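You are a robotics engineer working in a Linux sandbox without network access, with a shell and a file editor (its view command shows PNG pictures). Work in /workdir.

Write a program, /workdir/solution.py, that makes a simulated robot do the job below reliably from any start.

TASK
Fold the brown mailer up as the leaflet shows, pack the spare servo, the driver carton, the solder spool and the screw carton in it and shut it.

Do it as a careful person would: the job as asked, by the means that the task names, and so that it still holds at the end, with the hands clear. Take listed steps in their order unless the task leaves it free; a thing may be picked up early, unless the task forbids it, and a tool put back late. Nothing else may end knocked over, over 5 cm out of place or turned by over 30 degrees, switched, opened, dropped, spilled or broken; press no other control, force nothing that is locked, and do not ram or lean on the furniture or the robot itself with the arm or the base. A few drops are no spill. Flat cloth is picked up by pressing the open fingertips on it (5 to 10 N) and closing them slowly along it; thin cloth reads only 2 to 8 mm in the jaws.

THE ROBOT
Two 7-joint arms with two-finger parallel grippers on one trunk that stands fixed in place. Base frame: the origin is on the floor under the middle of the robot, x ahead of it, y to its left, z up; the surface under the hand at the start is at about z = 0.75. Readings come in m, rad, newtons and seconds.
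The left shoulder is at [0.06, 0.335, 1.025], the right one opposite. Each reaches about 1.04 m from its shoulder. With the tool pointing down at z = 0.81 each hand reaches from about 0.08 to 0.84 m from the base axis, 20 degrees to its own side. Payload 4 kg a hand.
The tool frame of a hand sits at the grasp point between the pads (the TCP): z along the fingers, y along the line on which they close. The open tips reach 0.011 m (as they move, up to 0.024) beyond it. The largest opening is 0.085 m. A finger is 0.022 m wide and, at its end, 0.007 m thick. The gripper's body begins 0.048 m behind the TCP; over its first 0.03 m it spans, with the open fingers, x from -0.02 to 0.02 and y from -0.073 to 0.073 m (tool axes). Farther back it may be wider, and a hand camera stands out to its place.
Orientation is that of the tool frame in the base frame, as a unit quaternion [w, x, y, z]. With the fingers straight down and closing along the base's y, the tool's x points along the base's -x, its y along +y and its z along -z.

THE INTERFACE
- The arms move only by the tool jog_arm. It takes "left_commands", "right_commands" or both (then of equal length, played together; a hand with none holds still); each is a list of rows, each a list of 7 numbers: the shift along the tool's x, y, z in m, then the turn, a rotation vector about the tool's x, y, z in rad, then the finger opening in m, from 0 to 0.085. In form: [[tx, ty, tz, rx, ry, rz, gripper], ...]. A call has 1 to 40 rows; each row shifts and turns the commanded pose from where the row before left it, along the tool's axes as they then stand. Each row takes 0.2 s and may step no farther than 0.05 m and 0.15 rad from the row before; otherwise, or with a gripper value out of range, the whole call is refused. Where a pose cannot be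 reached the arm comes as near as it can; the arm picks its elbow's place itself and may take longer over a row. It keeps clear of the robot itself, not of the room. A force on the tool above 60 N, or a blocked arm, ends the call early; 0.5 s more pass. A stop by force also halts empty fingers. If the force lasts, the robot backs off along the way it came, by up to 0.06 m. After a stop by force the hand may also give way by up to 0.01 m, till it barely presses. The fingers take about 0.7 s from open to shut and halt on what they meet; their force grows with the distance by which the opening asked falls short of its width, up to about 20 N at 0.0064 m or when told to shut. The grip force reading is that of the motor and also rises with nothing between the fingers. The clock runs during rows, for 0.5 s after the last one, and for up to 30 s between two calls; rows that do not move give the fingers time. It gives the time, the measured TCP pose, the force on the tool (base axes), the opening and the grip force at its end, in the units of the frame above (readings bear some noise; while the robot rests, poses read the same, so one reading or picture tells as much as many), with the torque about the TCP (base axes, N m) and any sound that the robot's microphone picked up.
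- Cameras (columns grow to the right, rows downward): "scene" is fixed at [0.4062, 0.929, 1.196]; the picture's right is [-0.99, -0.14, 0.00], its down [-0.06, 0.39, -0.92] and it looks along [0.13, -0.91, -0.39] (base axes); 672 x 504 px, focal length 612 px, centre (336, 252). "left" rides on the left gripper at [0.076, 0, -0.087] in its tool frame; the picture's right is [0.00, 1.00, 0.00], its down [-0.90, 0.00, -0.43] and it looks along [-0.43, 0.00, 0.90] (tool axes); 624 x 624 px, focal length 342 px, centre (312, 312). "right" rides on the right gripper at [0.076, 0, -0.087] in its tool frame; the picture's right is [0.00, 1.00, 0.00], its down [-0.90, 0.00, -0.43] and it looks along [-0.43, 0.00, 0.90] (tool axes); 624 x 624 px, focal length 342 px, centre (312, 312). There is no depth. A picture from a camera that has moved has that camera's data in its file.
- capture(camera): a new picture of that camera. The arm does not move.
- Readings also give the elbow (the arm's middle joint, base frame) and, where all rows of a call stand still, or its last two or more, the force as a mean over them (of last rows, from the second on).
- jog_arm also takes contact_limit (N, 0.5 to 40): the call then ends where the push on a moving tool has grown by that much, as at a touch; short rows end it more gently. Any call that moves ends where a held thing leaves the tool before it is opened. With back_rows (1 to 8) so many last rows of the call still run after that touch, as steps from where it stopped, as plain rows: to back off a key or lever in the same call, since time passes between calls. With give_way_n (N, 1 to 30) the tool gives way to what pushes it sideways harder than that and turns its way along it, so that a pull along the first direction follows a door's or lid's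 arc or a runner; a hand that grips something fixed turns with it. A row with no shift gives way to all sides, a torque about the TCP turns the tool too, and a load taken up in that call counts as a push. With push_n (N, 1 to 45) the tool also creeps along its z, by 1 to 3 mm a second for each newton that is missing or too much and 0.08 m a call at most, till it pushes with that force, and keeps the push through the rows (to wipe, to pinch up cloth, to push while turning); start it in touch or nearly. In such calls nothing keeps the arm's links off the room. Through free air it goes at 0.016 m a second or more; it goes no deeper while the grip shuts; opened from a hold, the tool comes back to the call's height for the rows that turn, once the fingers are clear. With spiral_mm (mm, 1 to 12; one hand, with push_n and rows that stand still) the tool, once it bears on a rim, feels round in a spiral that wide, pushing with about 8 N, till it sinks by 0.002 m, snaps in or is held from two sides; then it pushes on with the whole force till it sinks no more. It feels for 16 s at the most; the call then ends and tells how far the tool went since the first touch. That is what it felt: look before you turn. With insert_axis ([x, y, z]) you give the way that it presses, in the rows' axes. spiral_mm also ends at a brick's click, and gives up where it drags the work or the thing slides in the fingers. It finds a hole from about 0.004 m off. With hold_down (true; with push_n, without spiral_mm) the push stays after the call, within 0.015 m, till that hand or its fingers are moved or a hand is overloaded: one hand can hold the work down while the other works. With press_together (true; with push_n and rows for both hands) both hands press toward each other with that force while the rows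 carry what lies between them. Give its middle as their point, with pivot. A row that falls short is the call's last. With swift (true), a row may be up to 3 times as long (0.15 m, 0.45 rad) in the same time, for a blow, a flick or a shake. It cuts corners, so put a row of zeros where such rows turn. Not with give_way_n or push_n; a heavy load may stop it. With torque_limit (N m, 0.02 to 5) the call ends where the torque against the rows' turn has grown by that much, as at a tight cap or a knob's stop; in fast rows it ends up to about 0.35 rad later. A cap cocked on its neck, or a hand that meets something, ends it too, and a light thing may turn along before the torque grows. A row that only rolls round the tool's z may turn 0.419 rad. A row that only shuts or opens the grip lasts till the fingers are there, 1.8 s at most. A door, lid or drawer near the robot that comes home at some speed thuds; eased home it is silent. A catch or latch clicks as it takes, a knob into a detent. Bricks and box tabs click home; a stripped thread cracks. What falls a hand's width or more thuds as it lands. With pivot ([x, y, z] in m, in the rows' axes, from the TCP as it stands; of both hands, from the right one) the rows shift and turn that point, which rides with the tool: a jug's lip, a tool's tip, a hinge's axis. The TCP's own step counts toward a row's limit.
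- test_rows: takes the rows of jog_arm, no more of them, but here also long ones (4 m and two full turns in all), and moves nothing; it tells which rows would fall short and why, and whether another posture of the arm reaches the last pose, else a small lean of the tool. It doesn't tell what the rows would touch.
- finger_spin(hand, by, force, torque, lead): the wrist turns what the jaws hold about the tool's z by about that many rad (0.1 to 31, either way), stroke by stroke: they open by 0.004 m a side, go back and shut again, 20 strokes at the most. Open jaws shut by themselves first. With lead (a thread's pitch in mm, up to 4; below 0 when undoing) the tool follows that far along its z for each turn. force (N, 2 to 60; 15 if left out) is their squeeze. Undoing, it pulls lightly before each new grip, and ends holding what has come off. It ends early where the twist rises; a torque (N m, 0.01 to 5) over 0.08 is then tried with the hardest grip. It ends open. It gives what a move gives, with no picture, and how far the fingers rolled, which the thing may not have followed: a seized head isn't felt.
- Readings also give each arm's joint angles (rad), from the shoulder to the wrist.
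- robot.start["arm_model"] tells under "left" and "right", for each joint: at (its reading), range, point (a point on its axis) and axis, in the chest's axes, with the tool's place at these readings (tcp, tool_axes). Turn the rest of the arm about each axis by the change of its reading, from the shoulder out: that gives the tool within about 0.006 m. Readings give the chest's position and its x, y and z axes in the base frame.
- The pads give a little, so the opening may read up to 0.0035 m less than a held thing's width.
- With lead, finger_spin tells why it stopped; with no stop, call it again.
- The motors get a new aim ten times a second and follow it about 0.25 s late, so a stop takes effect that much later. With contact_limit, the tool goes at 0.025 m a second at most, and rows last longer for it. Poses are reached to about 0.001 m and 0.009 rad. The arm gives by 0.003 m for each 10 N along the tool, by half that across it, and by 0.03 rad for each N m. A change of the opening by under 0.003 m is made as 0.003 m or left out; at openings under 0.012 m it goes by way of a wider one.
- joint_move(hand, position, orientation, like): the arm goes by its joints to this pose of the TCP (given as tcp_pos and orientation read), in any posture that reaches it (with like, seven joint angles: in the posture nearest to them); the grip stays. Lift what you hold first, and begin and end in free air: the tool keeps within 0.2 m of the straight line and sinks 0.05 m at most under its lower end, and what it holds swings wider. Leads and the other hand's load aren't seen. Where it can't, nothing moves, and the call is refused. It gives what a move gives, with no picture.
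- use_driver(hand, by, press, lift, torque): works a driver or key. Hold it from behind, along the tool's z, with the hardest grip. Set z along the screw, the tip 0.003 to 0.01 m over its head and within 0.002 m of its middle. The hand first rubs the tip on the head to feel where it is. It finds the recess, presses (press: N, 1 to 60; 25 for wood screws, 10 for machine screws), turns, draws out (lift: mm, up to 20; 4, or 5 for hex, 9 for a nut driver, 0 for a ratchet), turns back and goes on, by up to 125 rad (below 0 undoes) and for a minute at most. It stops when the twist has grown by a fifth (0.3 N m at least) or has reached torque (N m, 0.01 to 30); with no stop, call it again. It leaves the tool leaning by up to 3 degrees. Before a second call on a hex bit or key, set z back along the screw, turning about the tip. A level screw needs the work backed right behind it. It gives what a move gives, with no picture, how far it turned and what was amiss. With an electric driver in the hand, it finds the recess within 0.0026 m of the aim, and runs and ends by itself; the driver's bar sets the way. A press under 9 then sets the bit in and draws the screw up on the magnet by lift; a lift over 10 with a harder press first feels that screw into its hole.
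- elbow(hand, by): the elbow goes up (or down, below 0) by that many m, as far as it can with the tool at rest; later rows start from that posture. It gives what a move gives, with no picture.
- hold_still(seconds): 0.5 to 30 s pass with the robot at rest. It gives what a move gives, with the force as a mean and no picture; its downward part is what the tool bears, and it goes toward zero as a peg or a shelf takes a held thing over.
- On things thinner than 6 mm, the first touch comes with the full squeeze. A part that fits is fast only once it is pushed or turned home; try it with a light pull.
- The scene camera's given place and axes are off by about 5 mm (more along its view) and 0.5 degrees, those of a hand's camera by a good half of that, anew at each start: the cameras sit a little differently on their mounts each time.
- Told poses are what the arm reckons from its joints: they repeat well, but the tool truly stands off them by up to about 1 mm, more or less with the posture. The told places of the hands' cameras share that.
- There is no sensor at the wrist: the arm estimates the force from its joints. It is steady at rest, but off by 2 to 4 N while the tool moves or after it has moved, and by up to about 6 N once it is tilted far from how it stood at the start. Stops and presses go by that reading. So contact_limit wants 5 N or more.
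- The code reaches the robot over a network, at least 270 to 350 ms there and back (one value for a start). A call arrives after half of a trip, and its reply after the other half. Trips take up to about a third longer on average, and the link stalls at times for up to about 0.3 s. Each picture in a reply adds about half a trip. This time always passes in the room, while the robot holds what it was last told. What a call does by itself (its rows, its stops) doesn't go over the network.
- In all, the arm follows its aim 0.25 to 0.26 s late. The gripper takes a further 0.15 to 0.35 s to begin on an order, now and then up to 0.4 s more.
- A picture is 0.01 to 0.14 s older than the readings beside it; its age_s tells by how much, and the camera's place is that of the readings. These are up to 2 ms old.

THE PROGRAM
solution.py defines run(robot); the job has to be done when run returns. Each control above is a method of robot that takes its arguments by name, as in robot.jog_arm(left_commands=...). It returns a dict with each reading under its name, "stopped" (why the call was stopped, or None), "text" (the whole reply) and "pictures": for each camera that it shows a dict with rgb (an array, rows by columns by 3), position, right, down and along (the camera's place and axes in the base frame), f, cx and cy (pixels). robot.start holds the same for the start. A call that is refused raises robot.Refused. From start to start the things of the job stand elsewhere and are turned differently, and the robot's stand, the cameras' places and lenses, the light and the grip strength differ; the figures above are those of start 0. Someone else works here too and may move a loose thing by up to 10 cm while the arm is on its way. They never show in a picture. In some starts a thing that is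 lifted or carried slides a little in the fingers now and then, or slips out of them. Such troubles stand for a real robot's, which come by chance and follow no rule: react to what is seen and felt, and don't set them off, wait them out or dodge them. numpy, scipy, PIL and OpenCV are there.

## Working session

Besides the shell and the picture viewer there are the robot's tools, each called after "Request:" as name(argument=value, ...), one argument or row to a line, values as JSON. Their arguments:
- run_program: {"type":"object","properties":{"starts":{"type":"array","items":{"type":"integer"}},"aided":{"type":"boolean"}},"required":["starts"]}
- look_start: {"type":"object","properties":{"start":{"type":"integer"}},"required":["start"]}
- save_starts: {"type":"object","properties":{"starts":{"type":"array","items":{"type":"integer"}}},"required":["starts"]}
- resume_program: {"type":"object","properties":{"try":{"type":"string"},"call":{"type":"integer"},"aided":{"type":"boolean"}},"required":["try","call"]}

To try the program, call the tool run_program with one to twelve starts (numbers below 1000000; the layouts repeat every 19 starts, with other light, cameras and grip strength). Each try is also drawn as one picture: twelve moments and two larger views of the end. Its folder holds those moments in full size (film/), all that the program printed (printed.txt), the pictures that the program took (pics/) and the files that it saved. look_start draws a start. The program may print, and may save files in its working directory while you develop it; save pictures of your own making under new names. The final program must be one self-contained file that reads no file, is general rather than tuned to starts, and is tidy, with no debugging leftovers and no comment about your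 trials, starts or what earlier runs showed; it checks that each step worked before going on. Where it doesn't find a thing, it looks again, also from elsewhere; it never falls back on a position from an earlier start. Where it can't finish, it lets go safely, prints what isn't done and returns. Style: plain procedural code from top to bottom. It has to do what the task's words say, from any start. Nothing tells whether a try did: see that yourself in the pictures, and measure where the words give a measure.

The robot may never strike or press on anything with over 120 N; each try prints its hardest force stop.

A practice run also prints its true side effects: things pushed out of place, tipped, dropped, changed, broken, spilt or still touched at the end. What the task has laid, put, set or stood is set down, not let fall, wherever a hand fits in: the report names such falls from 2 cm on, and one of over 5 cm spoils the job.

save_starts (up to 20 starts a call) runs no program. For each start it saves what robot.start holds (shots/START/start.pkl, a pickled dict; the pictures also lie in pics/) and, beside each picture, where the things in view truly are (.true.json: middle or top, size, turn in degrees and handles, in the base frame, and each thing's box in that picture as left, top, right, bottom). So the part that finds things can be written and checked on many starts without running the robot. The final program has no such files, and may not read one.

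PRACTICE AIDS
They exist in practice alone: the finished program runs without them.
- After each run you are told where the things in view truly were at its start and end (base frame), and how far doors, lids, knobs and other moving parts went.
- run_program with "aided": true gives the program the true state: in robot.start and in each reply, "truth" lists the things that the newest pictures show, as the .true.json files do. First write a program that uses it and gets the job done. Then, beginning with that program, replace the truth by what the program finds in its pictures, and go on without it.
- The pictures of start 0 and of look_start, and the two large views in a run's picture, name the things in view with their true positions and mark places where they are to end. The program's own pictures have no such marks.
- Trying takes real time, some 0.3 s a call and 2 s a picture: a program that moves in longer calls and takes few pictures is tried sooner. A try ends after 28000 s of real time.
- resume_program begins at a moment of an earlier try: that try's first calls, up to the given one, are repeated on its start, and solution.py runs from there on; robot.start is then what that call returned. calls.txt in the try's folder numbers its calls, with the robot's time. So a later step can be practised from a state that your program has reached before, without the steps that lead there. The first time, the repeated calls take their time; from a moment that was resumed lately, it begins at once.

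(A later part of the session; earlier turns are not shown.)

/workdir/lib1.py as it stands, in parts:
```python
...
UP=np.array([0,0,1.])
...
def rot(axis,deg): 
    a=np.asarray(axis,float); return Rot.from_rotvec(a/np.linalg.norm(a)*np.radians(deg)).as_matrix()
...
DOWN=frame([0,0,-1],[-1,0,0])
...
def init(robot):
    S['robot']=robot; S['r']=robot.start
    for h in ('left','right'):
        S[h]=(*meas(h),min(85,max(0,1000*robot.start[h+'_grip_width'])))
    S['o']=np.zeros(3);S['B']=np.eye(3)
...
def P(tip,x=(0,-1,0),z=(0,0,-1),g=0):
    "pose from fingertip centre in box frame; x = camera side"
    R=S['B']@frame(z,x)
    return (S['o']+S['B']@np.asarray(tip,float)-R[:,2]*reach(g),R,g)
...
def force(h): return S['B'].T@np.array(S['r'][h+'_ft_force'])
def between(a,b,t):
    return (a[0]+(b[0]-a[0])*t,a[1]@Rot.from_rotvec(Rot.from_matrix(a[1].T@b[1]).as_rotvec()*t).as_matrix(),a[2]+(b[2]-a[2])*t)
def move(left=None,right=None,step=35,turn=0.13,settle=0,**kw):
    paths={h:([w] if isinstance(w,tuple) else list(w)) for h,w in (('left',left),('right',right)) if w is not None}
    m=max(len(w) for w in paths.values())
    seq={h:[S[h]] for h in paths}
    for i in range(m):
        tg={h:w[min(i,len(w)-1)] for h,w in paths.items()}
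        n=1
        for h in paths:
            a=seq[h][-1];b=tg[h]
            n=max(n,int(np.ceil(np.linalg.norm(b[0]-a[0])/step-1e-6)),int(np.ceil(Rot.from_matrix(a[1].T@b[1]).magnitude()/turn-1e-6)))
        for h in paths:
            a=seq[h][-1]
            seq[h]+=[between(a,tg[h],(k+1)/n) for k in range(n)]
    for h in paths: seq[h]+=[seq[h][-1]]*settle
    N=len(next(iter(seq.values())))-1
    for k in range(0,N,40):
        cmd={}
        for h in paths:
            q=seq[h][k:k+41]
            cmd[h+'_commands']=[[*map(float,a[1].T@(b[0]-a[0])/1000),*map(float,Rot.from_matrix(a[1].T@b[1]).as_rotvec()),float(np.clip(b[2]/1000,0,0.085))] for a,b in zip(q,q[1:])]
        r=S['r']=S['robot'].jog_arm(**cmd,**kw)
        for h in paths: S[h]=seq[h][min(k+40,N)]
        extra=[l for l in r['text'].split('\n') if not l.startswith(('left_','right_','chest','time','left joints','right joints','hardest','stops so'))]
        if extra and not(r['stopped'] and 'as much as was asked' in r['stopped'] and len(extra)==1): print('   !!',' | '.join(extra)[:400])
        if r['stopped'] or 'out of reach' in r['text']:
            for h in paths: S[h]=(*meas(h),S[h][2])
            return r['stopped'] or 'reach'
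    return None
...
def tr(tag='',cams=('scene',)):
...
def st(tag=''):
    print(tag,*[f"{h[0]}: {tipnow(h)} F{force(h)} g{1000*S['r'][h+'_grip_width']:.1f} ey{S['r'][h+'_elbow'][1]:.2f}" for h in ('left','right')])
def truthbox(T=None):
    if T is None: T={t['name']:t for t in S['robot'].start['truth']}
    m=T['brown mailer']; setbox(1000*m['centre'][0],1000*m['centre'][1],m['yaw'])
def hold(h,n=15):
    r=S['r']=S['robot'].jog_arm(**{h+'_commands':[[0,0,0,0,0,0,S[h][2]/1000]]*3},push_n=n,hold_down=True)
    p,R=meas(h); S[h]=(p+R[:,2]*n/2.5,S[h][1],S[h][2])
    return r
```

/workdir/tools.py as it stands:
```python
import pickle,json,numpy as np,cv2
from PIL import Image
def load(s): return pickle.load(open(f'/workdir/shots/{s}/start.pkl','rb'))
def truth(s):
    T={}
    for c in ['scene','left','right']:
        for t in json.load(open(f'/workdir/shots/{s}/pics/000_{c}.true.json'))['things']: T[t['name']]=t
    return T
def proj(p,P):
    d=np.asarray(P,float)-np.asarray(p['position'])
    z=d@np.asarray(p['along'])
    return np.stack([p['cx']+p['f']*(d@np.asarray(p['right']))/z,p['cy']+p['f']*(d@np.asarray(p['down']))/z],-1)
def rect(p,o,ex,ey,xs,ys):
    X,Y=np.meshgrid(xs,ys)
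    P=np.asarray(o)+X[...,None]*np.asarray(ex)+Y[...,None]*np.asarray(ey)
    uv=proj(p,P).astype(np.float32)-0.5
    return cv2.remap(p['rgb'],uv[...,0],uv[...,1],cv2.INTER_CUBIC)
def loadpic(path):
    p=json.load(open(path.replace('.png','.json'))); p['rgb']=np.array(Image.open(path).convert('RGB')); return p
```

Request:
run_program(
  starts=[16],
  aided=true,
)

```text
start 16: the program ran to its end; ended at 96 s after 48 calls; force stops 0; side effects: spares box is still touched; picture: runs/008_start16/film.png
truly, at the start (base frame, m): brown mailer middle [0.416, 0.099, 0.751], turned -96.0 degrees; spare servo middle [0.446, -0.197, 0.766], turned -89.0 degrees; brown mailer inside top [0.42, 0.099, 0.753], turned -96.0 degrees; driver carton middle [0.447, -0.281, 0.764], turned -89.0 degrees; solder spool middle [0.356, -0.198, 0.765], turned -89.0 degrees; screw carton middle [0.357, -0.282, 0.764], turned -89.0 degrees; brown mailer back wall middle [0.499, 0.091, 0.751], turned to -0.0 degrees (shut 90.0, open 0.0); picking board middle [0.401, -0.24, 0.753], turned -89.0 degrees; brown mailer left outer wall middle [0.427, 0.211, 0.751], turned to -0.0 degrees (shut 90.0, open 0.0); brown mailer left back ear middle [0.508, 0.194, 0.751], turned to 0.0 degrees (shut 90.0, open 0.0); brown mailer front wall middle [0.334, 0.108, 0.751], turned to 0.0 degrees (shut 90.0, open 0.0); brown mailer right back ear middle [0.487, -0.012, 0.751], turned to 0.0 degrees (shut 90.0, open 0.0); brown mailer right outer wall middle [0.405, -0.013, 0.751], turned to -0.0 degrees (shut 90.0, open 0.0); brown mailer left wall top middle [0.431, 0.243, 0.751], turned to 0.0 degrees (shut 90.0, open 0.0); brown mailer lid middle [0.58, 0.083, 0.751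], turned to -0.0 degrees (shut 90.0, open 0.0); brown mailer left front ear middle [0.345, 0.21, 0.751], turned to -0.0 degrees (shut 90.0, open 0.0)
truly, at the end (base frame, m): brown mailer middle [0.42, 0.102, 0.751], turned -97.0 degrees; spare servo middle [0.446, -0.197, 0.766], turned -89.0 degrees; brown mailer inside top [0.424, 0.101, 0.753], turned -97.0 degrees; solder spool middle [0.356, -0.198, 0.765], turned -89.0 degrees; brown mailer right outer wall middle [0.407, -0.01, 0.752], turned to 0.1 degrees (shut 90.0, open 0.0); brown mailer front wall middle [0.337, 0.111, 0.752], turned to 0.4 degrees (shut 90.0, open 0.0); brown mailer right back ear middle [0.489, -0.01, 0.752], turned to 0.1 degrees (shut 90.0, open 0.0); brown mailer left front ear middle [0.35, 0.214, 0.752], turned to -0.0 degrees (shut 90.0, open 0.0); brown mailer right wall top middle [0.403, -0.042, 0.752], turned to -0.0 degrees (shut 90.0, open 0.0); brown mailer back wall middle [0.502, 0.092, 0.751], turned to 0.1 degrees (shut 90.0, open 0.0); brown mailer right inner wall middle [0.399, -0.074, 0.752], turned to -0.0 degrees (shut 90.0, open 0.0); brown mailer right front ear middle [0.327, 0.008, 0.752], turned to 0.0 degrees (shut 90.0, open 0.0); brown mailer left outer wall middle [0.432, 0.214, 0.752], turned to -0.0 degrees (shut 90.0, open 0.0); brown mailer right lid wing middle [0.573, -0.01, 0.752], turned to 0.0 degrees (shut 90.0, open 0.0); brown mailer lid middle [0.583, 0.083, 0.752], turned to -0.0 degrees (shut 90.0, open 0.0); brown mailer left wall top middle [0.436, 0.246, 0.752], turned to -0.0 degrees (shut 90.0, open 0.0)
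truly, parts that move: brown mailer back wall turns from 90 (shut) to 0 (open) degrees: -0 at the start, -0 to 0.1 on the way, 0.1 at the end; brown mailer left outer wall turns from 90 (shut) to 0 (open) degrees: -0 at the start, -0 to -0 on the way, -0 at the end; brown mailer left back ear turns from 90 (shut) to 0 (open) degrees: 0 at the start, 0 to 0 on the way, 0 at the end; brown mailer front wall turns from 90 (shut) to 0 (open) degrees: 0 at the start, 0 to 4.6 on the way, 0.4 at the end; brown mailer right back ear turns from 90 (shut) to 0 (open) degrees: 0 at the start, 0 to 0.1 on the way, 0.1 at the end; brown mailer right outer wall turns from 90 (shut) to 0 (open) degrees: -0 at the start, -0 to 0.1 on the way, 0.1 at the end; brown mailer left wall top turns from 90 (shut) to 0 (open) degrees: 0 at the start, 0 to 0 on the way, -0 at the end; brown mailer lid turns from 90 (shut) to 0 (open) degrees: -0 at the start, -0 to -0 on the way, -0 at the end
  0.4] g0.0 ey0.27 r: [69.3 30.9  2.6] F[ 7.4 -2.8 28.4] g0.0 ey-0.24
 l: [ -47.  -120.     2.1] F[-0.4 -4.5 -0.1] g0.0 ey0.27 r: [69.1 31.   2.6] F[ 7.1 -2.8 28.4] g0.0 ey-0.24
3 box [-1.2  1.9  1. ] yaw -97.0 tilt 0 FW=2
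 l: [ -46.2 -119.8    6. ] F[ 0.5 -4.5 -1.2] g0.0 ey0.27 r: [69.  31.1  2.6] F[ 6.8 -2.4 28.2] g0.0 ey-0.24
6 box [-2.3  2.8  1. ] yaw -97.0 tilt 0 FW=5
 l: [ -44.6 -115.6   11.1] F[ 0.7 -0.3  0.3] g0.0 ey0.28 r: [68.8 31.3  2.6] F[ 6.6 -2.2 28.1] g0.0 ey-0.24
10 box [-2.3  2.8  1. ] yaw -97.0 tilt 0 
 l: [ -45.5 -115.5   15.9] F[ 0.7 -1.1 -0.7] g0.0 ey0.28 r: [68.7 31.3  2.6] F[ 6.2 -2.5 29.7] g0.0 ey-0.24
15 box [-2.3  2.8  1. ] yaw -97.0 tilt 0 
 l: [ -45.1 -113.9   20.6] F[ 0.1 -0.5 -1.8] g0.0 ey0.29 r: [68.6 31.2  2.5] F[ 6.  -2.3 29.7] g0.0 ey-0.24
20 box [-2.3  2.8  1. ] yaw -97.0 tilt 0 
 l: [ -44.8 -108.9   29.8] F[-0.2 -0.8  0.5] g0.0 ey0.30 r: [68.5 31.2  2.5] F[ 5.9 -2.1 29.6] g0.0 ey-0.24
30 box [-2.3  2.8  1. ] yaw -97.0 tilt 0 
 l: [ -45.  -106.9    9.8] F[0.2 0.4 1.5] g0.0 ey0.28 r: [68.5 31.3  2.5] F[ 5.8 -2.  29.6] g0.0 ey-0.24
 box [-2.3  2.8  1. ] yaw -97.0 tilt 0 
-98 l: [-44.7 -96.8  15.3] F[ 0.6 -0.1  0.8] g0.0 ey0.29 r: [68.4 31.3  2.5] F[ 5.6 -1.9 29.4] g0.0 ey-0.25
  in box [-2.3  2.8  1. ] yaw -97.0 tilt 0 
-80 l: [-44.6 -78.9  15. ] F[ 0.9 -1.   0.1] g0.0 ey0.29 r: [68.3 31.4  2.5] F[ 5.6 -1.7 29.4] g0.0 ey-0.25
  in box [-2.3  2.8  1. ] yaw -97.0 tilt 0 
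  out box [-2.3  2.8  1. ] yaw -97.0 tilt 0 
-68 l: [-44.8 -67.2  14.9] F[ 0.9 -0.3  0.9] g0.0 ey0.30 r: [68.1 31.5  2.5] F[ 5.2 -1.7 29.3] g0.0 ey-0.25
  in box [-2.3  2.8  1. ] yaw -97.0 tilt 0 
  out box [-2.3  2.8  1. ] yaw -97.0 tilt 0 
-61 l: [-44.9 -60.5  15. ] F[ 0.9 -1.5  0.7] g0.0 ey0.30 r: [68.  31.5  2.5] F[ 5.  -1.4 29.3] g0.0 ey-0.25
  in box [-2.3  2.8  1. ] yaw -97.0 tilt 0 
  out box [-2.3  2.8  1. ] yaw -97.0 tilt 0 
-55 l: [-44.5 -54.4  15.5] F[ 0.3 -1.8  0.6] g0.0 ey0.30 r: [67.9 31.8  2.6] F[ 4.7 -1.3 29.1] g0.0 ey-0.25
  in box [-2.3  2.8  1. ] yaw -97.0 tilt 0 
  out box [-3.3  2.7  1. ] yaw -97.0 tilt 0 
-45 l: [-45.1 -45.5  14.7] F[ 2.5 -0.8 -0.2] g0.0 ey0.30 r: [67.7 31.8  2.6] F[ 4.5 -1.3 29. ] g0.0 ey-0.25
  in box [-3.3  2.7  1. ] yaw -97.0 tilt 0 
  out box [-3.3  2.7  1. ] yaw -97.0 tilt 0 
-30 l: [-45.4 -31.2  15.6] F[ 1.  -0.8  0.7] g0.0 ey0.30 r: [67.6 31.9  2.6] F[ 4.2 -1.1 29. ] g0.0 ey-0.25
  in box [-3.3  2.7  1. ] yaw -97.0 tilt 0 
  out box [-3.3  2.7  1. ] yaw -97.0 tilt 0 
later box [-3.4  3.7  1. ] yaw -97.0 tilt 0
```

```bash
cd /workdir; cat > e.py <<'E'
def run(robot):
    init(robot); truthbox()
    X=(0,-1,0); U=-25
    Z=(0.3,-0.45,-1); Z=(0,-0.5,-1)
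    move(left=P([U,-135,100],x=X),right=P([0,45,150],x=(1,0,0),g=85))
    move(right=P([0,45,100],x=(0,1,0),g=85,z=(0,-0.35,-1)))
    move(right=P([0,45,10],x=(0,1,0),g=85,z=(0,-0.35,-1)))
    r=hold('right',30); st('hold'); tr()
    z=0.0
    move(left=P([U,-130,10],x=X))
    move(left=P([U,-130,z],x=X),settle=2); st()
    move(left=P([U,-116,z],x=X),step=3,settle=1); st()
    L=58
    for A in ((3,6,10,15),(20,25,30)):
        move(left=[P([U,-54-L*np.cos(np.radians(a))-4,z+L*np.sin(np.radians(a))],x=X) for a in A],step=5); st(); T=tr(A)
    if T['brown mailer front wall']['now']<10: return
    move(left=P([U,-130,25],x=X),step=5,settle=2); st(); tr('out')
    move(left=P([U,-130,0.5],x=X),step=5,settle=2); st(); tr()
    move(left=P([U,-108,0.5],x=X),step=5,settle=2); st(); tr()
    for v in (-98,-80,-68,-61,-55,-45,-30):
        move(left=P([U,v,15],x=X),step=4,settle=2); st(v); tr('  in')
        if v>-90:
            move(left=P([U,min(v-30,-105),15],x=X),step=6,settle=2); tr('  out')
    robot.hold_still(seconds=20); tr('later')
E
cat lib1.py e.py > solution.py
```

```text
(no output)
```

Request:
run_program(
  starts=[16],
  aided=true,
)

```text
start 16: the program ran to its end; ended at 18 s after 12 calls; force stops 0; side effects: none; picture: runs/009_start16/film.png
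truly, at the start (base frame, m): brown mailer middle [0.416, 0.099, 0.751], turned -96.0 degrees; spare servo middle [0.446, -0.197, 0.766], turned -89.0 degrees; brown mailer inside top [0.42, 0.099, 0.753], turned -96.0 degrees; driver carton middle [0.447, -0.281, 0.764], turned -89.0 degrees; solder spool middle [0.356, -0.198, 0.765], turned -89.0 degrees; screw carton middle [0.357, -0.282, 0.764], turned -89.0 degrees; brown mailer back wall middle [0.499, 0.091, 0.751], turned to -0.0 degrees (shut 90.0, open 0.0); picking board middle [0.401, -0.24, 0.753], turned -89.0 degrees; brown mailer left outer wall middle [0.427, 0.211, 0.751], turned to -0.0 degrees (shut 90.0, open 0.0); brown mailer left back ear middle [0.508, 0.194, 0.751], turned to 0.0 degrees (shut 90.0, open 0.0); brown mailer front wall middle [0.334, 0.108, 0.751], turned to 0.0 degrees (shut 90.0, open 0.0); brown mailer right back ear middle [0.487, -0.012, 0.751], turned to 0.0 degrees (shut 90.0, open 0.0); brown mailer right outer wall middle [0.405, -0.013, 0.751], turned to -0.0 degrees (shut 90.0, open 0.0); brown mailer left wall top middle [0.431, 0.243, 0.751], turned to 0.0 degrees (shut 90.0, open 0.0); brown mailer lid middle [0.58, 0.083, 0.751], turned to -0.0 degrees (shut 90.0, open 0.0); brown mailer left front ear middle [0.345, 0.21, 0.751], turned to -0.0 degrees (shut 90.0, open 0.0)
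truly, at the end (base frame, m): brown mailer middle [0.423, 0.098, 0.752], turned -96.0 degrees; spare servo middle [0.446, -0.197, 0.766], turned -89.0 degrees; brown mailer inside top [0.427, 0.098, 0.753], turned -96.0 degrees; solder spool middle [0.356, -0.198, 0.765], turned -89.0 degrees; brown mailer front wall middle [0.341, 0.107, 0.752], turned to -0.0 degrees (shut 90.0, open 0.0); brown mailer left front ear middle [0.353, 0.21, 0.752], turned to 0.0 degrees (shut 90.0, open 0.0); brown mailer back wall middle [0.506, 0.089, 0.752], turned to -0.0 degrees (shut 90.0, open 0.0); brown mailer right front ear middle [0.331, 0.004, 0.752], turned to 0.0 degrees (shut 90.0, open 0.0); brown mailer left outer wall middle [0.435, 0.21, 0.752], turned to 0.0 degrees (shut 90.0, open 0.0); brown mailer right back ear middle [0.493, -0.014, 0.752], turned to 0.0 degrees (shut 90.0, open 0.0); brown mailer left back ear middle [0.515, 0.192, 0.752], turned to 0.0 degrees (shut 90.0, open 0.0); brown mailer right outer wall middle [0.411, -0.014, 0.752], turned to 0.0 degrees (shut 90.0, open 0.0); brown mailer left wall top middle [0.439, 0.242, 0.752], turned to -0.0 degrees (shut 90.0, open 0.0); brown mailer lid middle [0.587, 0.081, 0.751], turned to 0.0 degrees (shut 90.0, open 0.0); brown mailer right wall top middle [0.408, -0.046, 0.752], turned to -0.0 degrees (shut 90.0, open 0.0); brown mailer left inner wall middle [0.442, 0.274, 0.752], turned to -0.0 degrees (shut 90.0, open 0.0)
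truly, parts that move: brown mailer back wall turns from 90 (shut) to 0 (open) degrees: -0 at the start, -0 to -0 on the way, -0 at the end; brown mailer left outer wall turns from 90 (shut) to 0 (open) degrees: -0 at the start, -0 to -0 on the way, 0 at the end; brown mailer left back ear turns from 90 (shut) to 0 (open) degrees: 0 at the start, 0 to 0 on the way, 0 at the end; brown mailer front wall turns from 90 (shut) to 0 (open) degrees: 0 at the start, 0 to 0 on the way, -0 at the end; brown mailer right back ear turns from 90 (shut) to 0 (open) degrees: 0 at the start, 0 to 0 on the way, 0 at the end; brown mailer right outer wall turns from 90 (shut) to 0 (open) degrees: -0 at the start, -0 to -0 on the way, 0 at the end; brown mailer left wall top turns from 90 (shut) to 0 (open) degrees: 0 at the start, 0 to 0 on the way, -0 at the end; brown mailer lid turns from 90 (shut) to 0 (open) degrees: -0 at the start, -0 to -0 on the way, 0 at the end
   !! right hand out of reach, approached as far as the arm can: row 1 (row 1: joint 7 at its end (1 is at the shoulder); short by 0.003 m and 0.122 rad)
   !! right hand out of reach, approached as far as the arm can: row 1 (row 1: joint 6, 7 at its end (1 is at the shoulder); short by 0.01 m and 0.122 rad)
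hold l: [ -25.4 -134.6  100.1] F[0.3 1.  0.1] g0.0 ey0.32 r: [  1.8  43.3 131.3] F[ 0.6  0.3 -1.5] g85.2 ey-0.19
 box [0. 0. 1.] yaw -96.0 tilt 0 
 l: [ -25.7 -129.9    0.4] F[ 0.2 -0.8  2.3] g0.0 ey0.25 r: [  1.5  43.9 116.5] F[ 1.3 -0.3  0.1] g85.2 ey-0.19
 l: [ -25.4 -116.     0.2] F[ 0.8 -0.5  1.1] g0.0 ey0.26 r: [  1.5  43.9 116.5] F[ 1.4 -0.3  0.1] g85.2 ey-0.19
 l: [ -25.2 -113.4   15.1] F[ 0.5  0.8 -0.4] g0.0 ey0.27 r: [  1.5  43.9 116.5] F[ 1.3 -0.3  0.2] g85.2 ey-0.19
(3, 6, 10, 15) box [0.3 7.1 2. ] yaw -96.0 tilt 0 
 l: [ -25.2 -107.4   29.1] F[0.3 0.  0.3] g0.0 ey0.28 r: [  1.5  43.9 116.5] F[ 1.3 -0.2  0.1] g85.2 ey-0.19
(20, 25, 30) box [0.3 7.1 2. ] yaw -96.0 tilt 0
```

```bash
cd /workdir; python3 - <<'E'
s=open('lib1.py').read()
a=s.index('def between');b=s.index('def move')
s=s[:a]+'''def split(h,R):
    z=R[:,2]; ax=np.cross([0,0,-1.],z); n=np.linalg.norm(ax)
    sw=ax/max(n,1e-12)*np.arctan2(n,-z[2])
    x=Rot.from_rotvec(-sw).apply(R[:,0]); lo=85 if h=='left' else -85
    return sw,(np.degrees(np.arctan2(x[1],x[0]))-lo)%360+lo
def join(sw,az): return Rot.from_rotvec(sw).as_matrix()@rot(UP,az-180)@DOWN
def angle(h,a,b):
    (s0,a0),(s1,a1)=split(h,a[1]),split(h,b[1])
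    if abs(a1-a0)<30: return Rot.from_matrix(a[1].T@b[1]).magnitude()*1.05
    return np.linalg.norm(s1-s0)+np.radians(abs(a1-a0))
def between(h,a,b,t):
    (s0,a0),(s1,a1)=split(h,a[1]),split(h,b[1])
    return (a[0]+(b[0]-a[0])*t,join(s0+(s1-s0)*t,a0+(a1-a0)*t),a[2]+(b[2]-a[2])*t)
'''+s[b:]
s=s.replace("int(np.ceil(Rot.from_matrix(a[1].T@b[1]).magnitude()/turn-1e-6))","int(np.ceil(angle(h,a,b)/turn-1e-6))").replace("between(a,tg[h]","between(h,a,tg[h]")
open('lib1.py','w').write(s)
s=open('e.py').read()
s=s.replace("right=P([0,45,150],x=(1,0,0),g=85)","right=P([0,45,150],x=(-1,0,0),g=85)")
open('e.py','w').write(s)
E
cat lib1.py e.py > solution.py
```

```text
(no output)
```

Request:
run_program(
  starts=[16],
  aided=true,
)

```text
start 16: the program ran to its end; ended at 21 s after 12 calls; force stops 0; side effects: spares box is still touched; spares box front is still touched; picture: runs/010_start16/film.png
truly, at the start (base frame, m): brown mailer middle [0.416, 0.099, 0.751], turned -96.0 degrees; spare servo middle [0.446, -0.197, 0.766], turned -89.0 degrees; brown mailer inside top [0.42, 0.099, 0.753], turned -96.0 degrees; driver carton middle [0.447, -0.281, 0.764], turned -89.0 degrees; solder spool middle [0.356, -0.198, 0.765], turned -89.0 degrees; screw carton middle [0.357, -0.282, 0.764], turned -89.0 degrees; brown mailer back wall middle [0.499, 0.091, 0.751], turned to -0.0 degrees (shut 90.0, open 0.0); picking board middle [0.401, -0.24, 0.753], turned -89.0 degrees; brown mailer left outer wall middle [0.427, 0.211, 0.751], turned to -0.0 degrees (shut 90.0, open 0.0); brown mailer left back ear middle [0.508, 0.194, 0.751], turned to 0.0 degrees (shut 90.0, open 0.0); brown mailer front wall middle [0.334, 0.108, 0.751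], turned to 0.0 degrees (shut 90.0, open 0.0); brown mailer right back ear middle [0.487, -0.012, 0.751], turned to 0.0 degrees (shut 90.0, open 0.0); brown mailer right outer wall middle [0.405, -0.013, 0.751], turned to -0.0 degrees (shut 90.0, open 0.0); brown mailer left wall top middle [0.431, 0.243, 0.751], turned to 0.0 degrees (shut 90.0, open 0.0); brown mailer lid middle [0.58, 0.083, 0.751], turned to -0.0 degrees (shut 90.0, open 0.0); brown mailer left front ear middle [0.345, 0.21, 0.751], turned to -0.0 degrees (shut 90.0, open 0.0)
truly, at the end (base frame, m): brown mailer middle [0.418, 0.1, 0.757], turned -97.0 degrees; spare servo middle [0.446, -0.197, 0.766], turned -89.0 degrees; brown mailer inside top [0.422, 0.1, 0.758], turned -97.0 degrees; solder spool middle [0.356, -0.198, 0.765], turned -89.0 degrees; brown mailer back wall middle [0.5, 0.091, 0.751], turned to 6.2 degrees (shut 90.0, open 0.0); brown mailer front wall middle [0.337, 0.11, 0.77], turned to 9.1 degrees (shut 90.0, open 0.0); brown mailer left front ear middle [0.35, 0.213, 0.77], turned to -0.0 degrees (shut 90.0, open 0.0); brown mailer left back ear middle [0.511, 0.194, 0.752], turned to 0.1 degrees (shut 90.0, open 0.0); brown mailer right back ear middle [0.487, -0.012, 0.751], turned to 0.1 degrees (shut 90.0, open 0.0); brown mailer lid middle [0.581, 0.082, 0.752], turned to -0.0 degrees (shut 90.0, open 0.0); brown mailer left outer wall middle [0.431, 0.212, 0.758], turned to 0.9 degrees (shut 90.0, open 0.0); brown mailer right outer wall middle [0.405, -0.011, 0.758], turned to 1.2 degrees (shut 90.0, open 0.0); brown mailer right front ear middle [0.326, 0.007, 0.77], turned to 0.0 degrees (shut 90.0, open 0.0); brown mailer left lid wing middle [0.592, 0.174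, 0.752], turned to -0.0 degrees (shut 90.0, open 0.0); brown mailer right lid wing middle [0.571, -0.011, 0.752], turned to 0.0 degrees (shut 90.0, open 0.0); brown mailer left wall top middle [0.435, 0.244, 0.758], turned to -0.0 degrees (shut 90.0, open 0.0)
truly, parts that move: brown mailer back wall turns from 90 (shut) to 0 (open) degrees: -0 at the start, -0 to 6.2 on the way, 6.2 at the end; brown mailer left outer wall turns from 90 (shut) to 0 (open) degrees: -0 at the start, -0 to 0.9 on the way, 0.9 at the end; brown mailer left back ear turns from 90 (shut) to 0 (open) degrees: 0 at the start, 0 to 0.1 on the way, 0.1 at the end; brown mailer front wall turns from 90 (shut) to 0 (open) degrees: 0 at the start, -0.1 to 9.1 on the way, 9.1 at the end; brown mailer right back ear turns from 90 (shut) to 0 (open) degrees: 0 at the start, 0 to 0.1 on the way, 0.1 at the end; brown mailer right outer wall turns from 90 (shut) to 0 (open) degrees: -0 at the start, -0 to 1.2 on the way, 1.2 at the end; brown mailer left wall top turns from 90 (shut) to 0 (open) degrees: 0 at the start, 0 to 0 on the way, -0 at the end; brown mailer lid turns from 90 (shut) to 0 (open) degrees: -0 at the start, -0 to -0 on the way, -0 at the end
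hold l: [ -24.7 -134.9  100.7] F[ 0.7 -0.1  0.2] g0.0 ey0.32 r: [ 0.1 43.5  5.7] F[ 5.   0.4 19.9] g85.5 ey-0.14
 box [0. 0. 2.] yaw -96.0 tilt 0 
 l: [ -25.6 -129.1    0.8] F[ 0.4 -0.2  1.1] g0.0 ey0.25 r: [-0.3 43.5  5.5] F[ 7.8  0.6 30.6] g85.5 ey-0.14
 l: [ -26.5 -122.     0.3] F[  0.6 -11.9   4.5] g0.0 ey0.26 r: [-0.7 44.4  5.7] F[ 6.5  2.6 29.2] g85.5 ey-0.14
 l: [ -27.4 -120.6   13.8] F[  0.2 -12.5  -0.5] g0.0 ey0.27 r: [-0.9 44.9  5.6] F[ 5.7  3.3 28.7] g85.5 ey-0.14
(3, 6, 10, 15) box [-1.1  0.9  5. ] yaw -96.0 tilt 4 BW=4 FW=3 LOW=0 ROW=1
 l: [ -27.5 -118.5   27.1] F[ -0.1 -17.6   1.2] g0.0 ey0.29 r: [-1.  45.4  5.7] F[ 5.3  4.  28.6] g85.5 ey-0.14
(20, 25, 30) box [-1.2  1.9  7. ] yaw -97.0 tilt 6 BW=6 FW=9 LOW=1 ROW=1
```

```bash
cd /workdir; cat > e.py <<'E'
def run(robot):
    init(robot); truthbox()
    X=(0,-1,0); U=-25
    Z=(0,-0.6,-1)
    move(left=P([U,-135,100],x=X),right=P([0,45,150],x=(-1,0,0),g=85))
    move(right=P([0,15,100],x=(0,1,0),g=85,z=Z))
    move(right=P([0,15,10],x=(0,1,0),g=85,z=Z))
    r=hold('right',25); st('hold')
    z=0.0
    move(left=P([U,-130,10],x=X))
    move(left=P([U,-130,z],x=X),settle=2); st()
    move(left=P([U,-117,z],x=X),step=3,settle=1); st()
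    L=58
    for A in ((3,6,10,15),(20,25,30),(35,40,45)):
        move(left=[P([U,-54-L*np.cos(np.radians(a))-5-a/12,z+L*np.sin(np.radians(a))],x=X) for a in A],step=5); st(); T=tr(A)
    if T['brown mailer front wall']['now']<10: return
    move(left=P([U,-130,35],x=X),step=5,settle=2); st(); tr('out')
    move(left=P([U,-130,0.5],x=X),step=5,settle=2)
    move(left=P([U,-108,0.5],x=X),step=5,settle=2); st(); tr()
    for v in (-98,-80,-68,-61,-55,-45,-30):
        move(left=P([U,v,15],x=X),step=4,settle=2); st(v); tr('  in')
        if v>-90:
            move(left=P([U,min(v-50,-115),15],x=X),step=6,settle=2); tr('  out')
    robot.hold_still(seconds=20); tr('later')
E
cat lib1.py e.py > solution.py
```

```text
(no output)
```

Request:
run_program(
  starts=[16],
  aided=true,
)

```text
start 16: the program ran to its end; ended at 22 s after 13 calls; force stops 0; side effects: spares box is still touched; picture: runs/011_start16/film.png
truly, at the start (base frame, m): brown mailer middle [0.416, 0.099, 0.751], turned -96.0 degrees; spare servo middle [0.446, -0.197, 0.766], turned -89.0 degrees; brown mailer inside top [0.42, 0.099, 0.753], turned -96.0 degrees; driver carton middle [0.447, -0.281, 0.764], turned -89.0 degrees; solder spool middle [0.356, -0.198, 0.765], turned -89.0 degrees; screw carton middle [0.357, -0.282, 0.764], turned -89.0 degrees; brown mailer back wall middle [0.499, 0.091, 0.751], turned to -0.0 degrees (shut 90.0, open 0.0); picking board middle [0.401, -0.24, 0.753], turned -89.0 degrees; brown mailer left outer wall middle [0.427, 0.211, 0.751], turned to -0.0 degrees (shut 90.0, open 0.0); brown mailer left back ear middle [0.508, 0.194, 0.751], turned to 0.0 degrees (shut 90.0, open 0.0); brown mailer front wall middle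 [0.334, 0.108, 0.751], turned to 0.0 degrees (shut 90.0, open 0.0); brown mailer right back ear middle [0.487, -0.012, 0.751], turned to 0.0 degrees (shut 90.0, open 0.0); brown mailer right outer wall middle [0.405, -0.013, 0.751], turned to -0.0 degrees (shut 90.0, open 0.0); brown mailer left wall top middle [0.431, 0.243, 0.751], turned to 0.0 degrees (shut 90.0, open 0.0); brown mailer lid middle [0.58, 0.083, 0.751], turned to -0.0 degrees (shut 90.0, open 0.0); brown mailer left front ear middle [0.345, 0.21, 0.751], turned to -0.0 degrees (shut 90.0, open 0.0)
truly, at the end (base frame, m): brown mailer middle [0.415, 0.1, 0.751], turned -96.0 degrees; spare servo middle [0.446, -0.197, 0.766], turned -89.0 degrees; brown mailer inside top [0.419, 0.1, 0.753], turned -96.0 degrees; solder spool middle [0.356, -0.198, 0.765], turned -89.0 degrees; screw carton middle [0.357, -0.282, 0.764], turned -89.0 degrees; brown mailer back wall middle [0.498, 0.091, 0.751], turned to 0.0 degrees (shut 90.0, open 0.0); brown mailer front wall middle [0.333, 0.109, 0.752], turned to 0.1 degrees (shut 90.0, open 0.0); brown mailer left front ear middle [0.345, 0.212, 0.752], turned to 0.0 degrees (shut 90.0, open 0.0); brown mailer left outer wall middle [0.427, 0.212, 0.751], turned to 0.0 degrees (shut 90.0, open 0.0); brown mailer right outer wall middle [0.404, -0.012, 0.751], turned to 0.0 degrees (shut 90.0, open 0.0); brown mailer left back ear middle [0.508, 0.194, 0.752], turned to 0.0 degrees (shut 90.0, open 0.0); brown mailer right back ear middle [0.486, -0.012, 0.751], turned to 0.0 degrees (shut 90.0, open 0.0); brown mailer right front ear middle [0.323, 0.006, 0.752], turned to 0.0 degrees (shut 90.0, open 0.0); brown mailer lid middle [0.579, 0.083, 0.752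], turned to -0.0 degrees (shut 90.0, open 0.0); brown mailer left wall top middle [0.431, 0.244, 0.752], turned to -0.0 degrees (shut 90.0, open 0.0); brown mailer right wall top middle [0.4, -0.044, 0.752], turned to -0.0 degrees (shut 90.0, open 0.0)
truly, parts that move: brown mailer back wall turns from 90 (shut) to 0 (open) degrees: -0 at the start, -0 to -0 on the way, 0 at the end; brown mailer left outer wall turns from 90 (shut) to 0 (open) degrees: -0 at the start, -0 to -0 on the way, 0 at the end; brown mailer left back ear turns from 90 (shut) to 0 (open) degrees: 0 at the start, 0 to 0 on the way, 0 at the end; brown mailer front wall turns from 90 (shut) to 0 (open) degrees: 0 at the start, 0 to 13.2 on the way, 0.1 at the end; brown mailer right back ear turns from 90 (shut) to 0 (open) degrees: 0 at the start, 0 to 0 on the way, 0 at the end; brown mailer right outer wall turns from 90 (shut) to 0 (open) degrees: -0 at the start, -0 to -0 on the way, 0 at the end; brown mailer left wall top turns from 90 (shut) to 0 (open) degrees: 0 at the start, 0 to 0 on the way, -0 at the end; brown mailer lid turns from 90 (shut) to 0 (open) degrees: -0 at the start, -0 to -0 on the way, -0 at the end
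hold l: [ -25.2 -134.7  100.5] F[0.8 0.4 1.5] g0.0 ey0.32 r: [-0.1 13.9  8.1] F[ 3.3  5.8 18.2] g85.5 ey-0.14
 l: [ -25.4 -130.2    0.8] F[1.2 0.1 1.6] g0.0 ey0.25 r: [-0.4 13.6  8. ] F[ 3.8  7.6 22.8] g85.5 ey-0.14
 l: [ -25.7 -123.5    0.4] F[  3.  -12.9   3.7] g0.0 ey0.26 r: [-0.5 13.6  8. ] F[ 3.5  7.9 22.6] g85.5 ey-0.14
 l: [ -25.9 -121.7   13.7] F[ 1.1 -8.2 -1.5] g0.0 ey0.27 r: [-0.6 13.7  8. ] F[ 3.3  7.1 24.2] g85.5 ey-0.14
(3, 6, 10, 15) box [-1.  -0.1  1. ] yaw -96.0 tilt 0 FW=13
 l: [ -25.5 -111.7   29.5] F[ 0.8 -1.4  0.2] g0.0 ey0.28 r: [-0.6 13.7  8. ] F[ 3.3  7.  24.3] g85.5 ey-0.14
(20, 25, 30) box [-1.  -0.1  1. ] yaw -96.0 tilt 0 
 l: [ -25.1 -103.7   41.6] F[ 1.2 -1.4 -0.8] g0.0 ey0.30 r: [-0.7 13.6  8.1] F[ 3.3  6.8 24.4] g85.5 ey-0.14
(35, 40, 45) box [-0.9 -1.1  1. ] yaw -96.0 tilt 0
```

```bash
cd /workdir; cat > e.py <<'E'
def run(robot):
    init(robot); truthbox()
    X=(0,-1,0); U=-25
    Z=(0,-0.6,-1)
    move(left=P([U,-135,100],x=X),right=P([0,45,150],x=(-1,0,0),g=85))
    move(right=P([0,15,100],x=(0,1,0),g=85,z=Z))
    move(right=P([0,15,10],x=(0,1,0),g=85,z=Z))
    r=hold('right',35); st('hold')
    z=-0.5
    move(left=P([U,-130,10],x=X))
    move(left=P([U,-130,z],x=X),settle=2); st()
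    move(left=P([U,-114,z],x=X),step=3,settle=1); st()
    L=58
    for A in ((3,6,10,15),(20,25,30),(35,40,45)):
        move(left=[P([U,-54-11-(L-9)*np.cos(np.radians(a)),z+(L-6)*np.sin(np.radians(a))],x=X) for a in A],step=5); st(); T=tr(A)
    if T['brown mailer front wall']['now']<10: return
    move(left=P([U,-130,35],x=X),step=5,settle=2); st(); tr('out')
    move(left=P([U,-130,0.5],x=X),step=5,settle=2)
    move(left=P([U,-120,0.5],x=X),step=5,settle=2); st()
    move(left=P([U,-98,25],x=X),step=5,settle=2); st(); tr()
    for v in (-80,-68,-61,-55,-45,-30):
        move(left=P([U,v,20],x=X),step=4,settle=2); st(v); tr('  in')
        if v>-90:
            move(left=P([U,min(v-50,-115),15],x=X),step=6,settle=2); tr('  out')
    robot.hold_still(seconds=20); tr('later')
E
cat lib1.py e.py > solution.py
```

```text
(no output)
```

Request:
run_program(
  starts=[16],
  aided=true,
)

```text
start 16: the program ran to its end; ended at 106 s after 45 calls; force stops 0; side effects: spares box is still touched; picture: runs/012_start16/film.png
truly, at the start (base frame, m): brown mailer middle [0.416, 0.099, 0.751], turned -96.0 degrees; spare servo middle [0.446, -0.197, 0.766], turned -89.0 degrees; brown mailer inside top [0.42, 0.099, 0.753], turned -96.0 degrees; driver carton middle [0.447, -0.281, 0.764], turned -89.0 degrees; solder spool middle [0.356, -0.198, 0.765], turned -89.0 degrees; screw carton middle [0.357, -0.282, 0.764], turned -89.0 degrees; brown mailer back wall middle [0.499, 0.091, 0.751], turned to -0.0 degrees (shut 90.0, open 0.0); picking board middle [0.401, -0.24, 0.753], turned -89.0 degrees; brown mailer left outer wall middle [0.427, 0.211, 0.751], turned to -0.0 degrees (shut 90.0, open 0.0); brown mailer left back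 ear middle [0.508, 0.194, 0.751], turned to 0.0 degrees (shut 90.0, open 0.0); brown mailer front wall middle [0.334, 0.108, 0.751], turned to 0.0 degrees (shut 90.0, open 0.0); brown mailer right back ear middle [0.487, -0.012, 0.751], turned to 0.0 degrees (shut 90.0, open 0.0); brown mailer right outer wall middle [0.405, -0.013, 0.751], turned to -0.0 degrees (shut 90.0, open 0.0); brown mailer left wall top middle [0.431, 0.243, 0.751], turned to 0.0 degrees (shut 90.0, open 0.0); brown mailer lid middle [0.58, 0.083, 0.751], turned to -0.0 degrees (shut 90.0, open 0.0); brown mailer left front ear middle [0.345, 0.21, 0.751], turned to -0.0 degrees (shut 90.0, open 0.0)
truly, at the end (base frame, m): brown mailer middle [0.414, 0.102, 0.751], turned -96.0 degrees; spare servo middle [0.446, -0.197, 0.766], turned -89.0 degrees; brown mailer inside top [0.418, 0.102, 0.753], turned -96.0 degrees; driver carton middle [0.447, -0.281, 0.764], turned -89.0 degrees; solder spool middle [0.356, -0.198, 0.765], turned -89.0 degrees; brown mailer front wall middle [0.356, 0.109, 0.78], turned to 81.9 degrees (shut 90.0, open 0.0); brown mailer back wall middle [0.496, 0.093, 0.751], turned to 0.0 degrees (shut 90.0, open 0.0); brown mailer left front ear middle [0.363, 0.212, 0.778], turned to -10.6 degrees (shut 90.0, open 0.0); brown mailer right outer wall middle [0.401, -0.01, 0.752], turned to 0.1 degrees (shut 90.0, open 0.0); brown mailer left outer wall middle [0.426, 0.214, 0.752], turned to 0.0 degrees (shut 90.0, open 0.0); brown mailer right back ear middle [0.483, -0.01, 0.752], turned to 0.1 degrees (shut 90.0, open 0.0); brown mailer left back ear middle [0.506, 0.196, 0.752], turned to 0.0 degrees (shut 90.0, open 0.0); brown mailer right front ear middle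 [0.34, 0.006, 0.778], turned to -10.6 degrees (shut 90.0, open 0.0); brown mailer lid middle [0.577, 0.084, 0.752], turned to -0.0 degrees (shut 90.0, open 0.0); brown mailer right wall top middle [0.398, -0.042, 0.752], turned to -0.0 degrees (shut 90.0, open 0.0); brown mailer left wall top middle [0.43, 0.246, 0.752], turned to -0.0 degrees (shut 90.0, open 0.0)
truly, parts that move: brown mailer back wall turns from 90 (shut) to 0 (open) degrees: -0 at the start, -0 to -0 on the way, 0 at the end; brown mailer left outer wall turns from 90 (shut) to 0 (open) degrees: -0 at the start, -0 to -0 on the way, 0 at the end; brown mailer left back ear turns from 90 (shut) to 0 (open) degrees: 0 at the start, 0 to 0 on the way, 0 at the end; brown mailer front wall turns from 90 (shut) to 0 (open) degrees: 0 at the start, 0 to 146.6 on the way, 81.9 at the end; brown mailer right back ear turns from 90 (shut) to 0 (open) degrees: 0 at the start, 0 to 0.1 on the way, 0.1 at the end; brown mailer right outer wall turns from 90 (shut) to 0 (open) degrees: -0 at the start, -0 to 0.1 on the way, 0.1 at the end; brown mailer left wall top turns from 90 (shut) to 0 (open) degrees: 0 at the start, 0 to 0 on the way, -0 at the end; brown mailer lid turns from 90 (shut) to 0 (open) degrees: -0 at the start, -0 to -0 on the way, -0 at the end
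 -0.4  1.2] g0.0 ey0.25 r: [-0.9 14.2  7.9] F[ 6.6 10.2 32.3] g85.5 ey-0.14
 l: [ -25.1 -123.2   -0. ] F[  3.6 -16.3   5. ] g0.0 ey0.26 r: [-1.  14.2  7.8] F[ 7.2 10.3 33.7] g85.5 ey-0.14
 l: [ -26.2 -121.6   11.3] F[  0.6 -14.7  -0.5] g0.0 ey0.27 r: [-1.2 14.3  7.7] F[ 7.5 10.6 32.4] g85.5 ey-0.14
(3, 6, 10, 15) box [-1.  -0.1  1. ] yaw -96.0 tilt 0 FW=11
 l: [ -26.7 -117.5   24.1] F[  0.9 -18.    2.8] g0.0 ey0.28 r: [-1.3 14.4  7.7] F[ 7.1 10.9 32.2] g85.5 ey-0.14
(20, 25, 30) box [-1.  -0.1  1. ] yaw -96.0 tilt 0 FW=24
 l: [ -26.5 -109.5   37.9] F[ -0.  -18.7   9.1] g0.0 ey0.29 r: [-1.4 14.5  7.7] F[ 6.9 11.1 31.9] g85.5 ey-0.14
(35, 40, 45) box [-1.  -0.1  1. ] yaw -96.0 tilt 0 FW=40
 l: [ -25.2 -129.6   35.3] F[ 1.6  0.7 -0.2] g0.0 ey0.28 r: [-1.5 14.4  7.7] F[ 7.1 10.5 32.5] g85.5 ey-0.14
out box [-1.  -0.1  1. ] yaw -96.0 tilt 0 FW=16
 l: [ -24.9 -121.2    0.4] F[ 0.9 -3.3  0.2] g0.0 ey0.25 r: [-1.6 14.1  7.7] F[ 6.8 10.3 32.4] g85.5 ey-0.14
 l: [ -25.5 -102.2   26.6] F[ 1.5 -8.9  4. ] g0.0 ey0.28 r: [-1.6 14.1  7.7] F[ 6.6 10.3 32.2] g85.5 ey-0.14
 box [-2.  -0.2  1. ] yaw -96.0 tilt 0 FW=51
-80 l: [-25.5 -80.8  20.6] F[ 1.7 -4.3  1.4] g0.0 ey0.28 r: [-1.8 13.9  7.7] F[ 5.6 10.6 32.2] g85.5 ey-0.14
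  in box [-2.  -0.2  1. ] yaw -96.0 tilt 0 FW=76
  out box [-2.  -0.2  1. ] yaw -96.0 tilt 0 FW=38
-68 l: [-24.8 -67.9  21. ] F[ 1.  -4.2  4. ] g0.0 ey0.29 r: [-1.8 13.5  7.7] F[ 5.8 10.1 32.4] g85.5 ey-0.14
  in box [-2.  -0.2  1. ] yaw -96.0 tilt 0 FW=89
  out box [-1.9 -1.2  1. ] yaw -96.0 tilt 0 FW=46
-61 l: [-25.4 -64.4  20.5] F[ 0.1 -8.6  6.5] g0.0 ey0.29 r: [-1.8 13.2  7.9] F[ 5.6 10.5 32.2] g85.5 ey-0.14
  in box [-1.9 -1.2  1. ] yaw -96.0 tilt 0 FW=98
  out box [-1.9 -1.2  1. ] yaw -96.0 tilt 0 FW=51
-55 l: [-25.3 -58.2  19.1] F[ 2.1 -7.3  4.6] g0.0 ey0.29 r: [-1.9 13.   8. ] F[ 6.1 10.5 33.6] g86.1 ey-0.14
  in box [-1.9 -1.2  1. ] yaw -96.0 tilt 0 FW=118
  out box [-1.9 -1.2  1. ] yaw -96.0 tilt 0 FW=61
-45 l: [-25.5 -51.1  18.5] F[  0.5 -10.6   3.2] g0.0 ey0.29 r: [-2.1 12.7  8. ] F[ 6.  10.3 33.7] g86.1 ey-0.14
  in box [-1.9 -1.2  1. ] yaw -96.0 tilt 0 FW=135 LFE=-2 RFE=-2
  out box [-1.9 -1.2  1. ] yaw -96.0 tilt 0 FW=72 LFE=-1 RFE=-1
-30 l: [-25.9 -42.4  19.5] F[  1.2 -22.   10.8] g0.0 ey0.30 r: [-2.2 12.6  8. ] F[ 5.3 10.5 33.3] g86.1 ey-0.14
  in box [-2.9 -1.3  1. ] yaw -97.0 tilt 0 FW=147 LFE=-26 RFE=-26
  out box [-2.9 -1.3  1. ] yaw -96.0 tilt 0 FW=82 LFE=-11 RFE=-11
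later box [-2.8 -2.3  1. ] yaw -96.0 tilt 0 FW=82 LFE=-11 RFE=-11
```

```bash
cd /workdir
cat > e.py <<'E'
def arc(a,r,U,X):
    a=np.radians(a)
    return P([U,-54-r*np.cos(a)-11-1.5*np.sin(a),1.5+r*np.sin(a)-1.5*np.cos(a)],x=X)
def run(robot):
    init(robot); truthbox()
    X=(0,-1,0); U=-25
    Z=(0,-0.6,-1)
    move(left=P([U,-135,100],x=X),right=P([0,45,150],x=(-1,0,0),g=85))
    move(right=P([0,22,100],x=(0,1,0),g=85,z=Z))
    move(right=P([0,22,10],x=(0,1,0),g=85,z=Z))
    r=hold('right',35); st('hold')
    z=-0.5
    move(left=[P([U,-130,10],x=X),P([U,-130,z],x=X)],settle=2)
    move(left=P([U,-114,z],x=X),step=3,settle=1); st()
    L=58
    move(left=[P([U,-54-11-(L-9)*np.cos(np.radians(a)),z+(L-6)*np.sin(np.radians(a))],x=X) for a in range(3,70,6)],step=5); st(); T=tr()
    move(left=P([U,-120,40],x=X),step=5,settle=2); tr('out')
    move(left=P([U,-120,15],x=X),step=5,settle=2)
    for hs in (0,0,25,0):
        move(left=[P([U,-85,35],x=X)]+[arc(a,42,U,X) for a in range(90,136,9)],step=6,settle=1); st(hs); tr(' in')
        if hs: robot.hold_still(seconds=hs)
        move(left=[arc(a,42,U,X) for a in range(126,80,-9)]+[P([U,-100,35],x=X)],step=8); tr(' out')
    for A in (145,155,165,175):
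        move(left=[arc(a,42,U,X) for a in np.linspace(90,A,8)],step=6,settle=1); st(A); tr(' in')
        move(left=[arc(a,42,U,X) for a in np.linspace(A,85,8)]+[P([U,-100,35],x=X)],step=8); tr(' out')
    # reverse
    move(left=[P([U,-100,80],x=X),P([U,-35,80],x=X),P([U,-35,45],x=X)])
    for v in (-52,-60,-70):
        move(left=P([U,v,45],x=X),step=5); st(v); tr(' in')
        move(left=P([U,-35,45],x=X),step=5); tr(' out')
E
cat lib1.py e.py > solution.py
```

```text
(no output)
```

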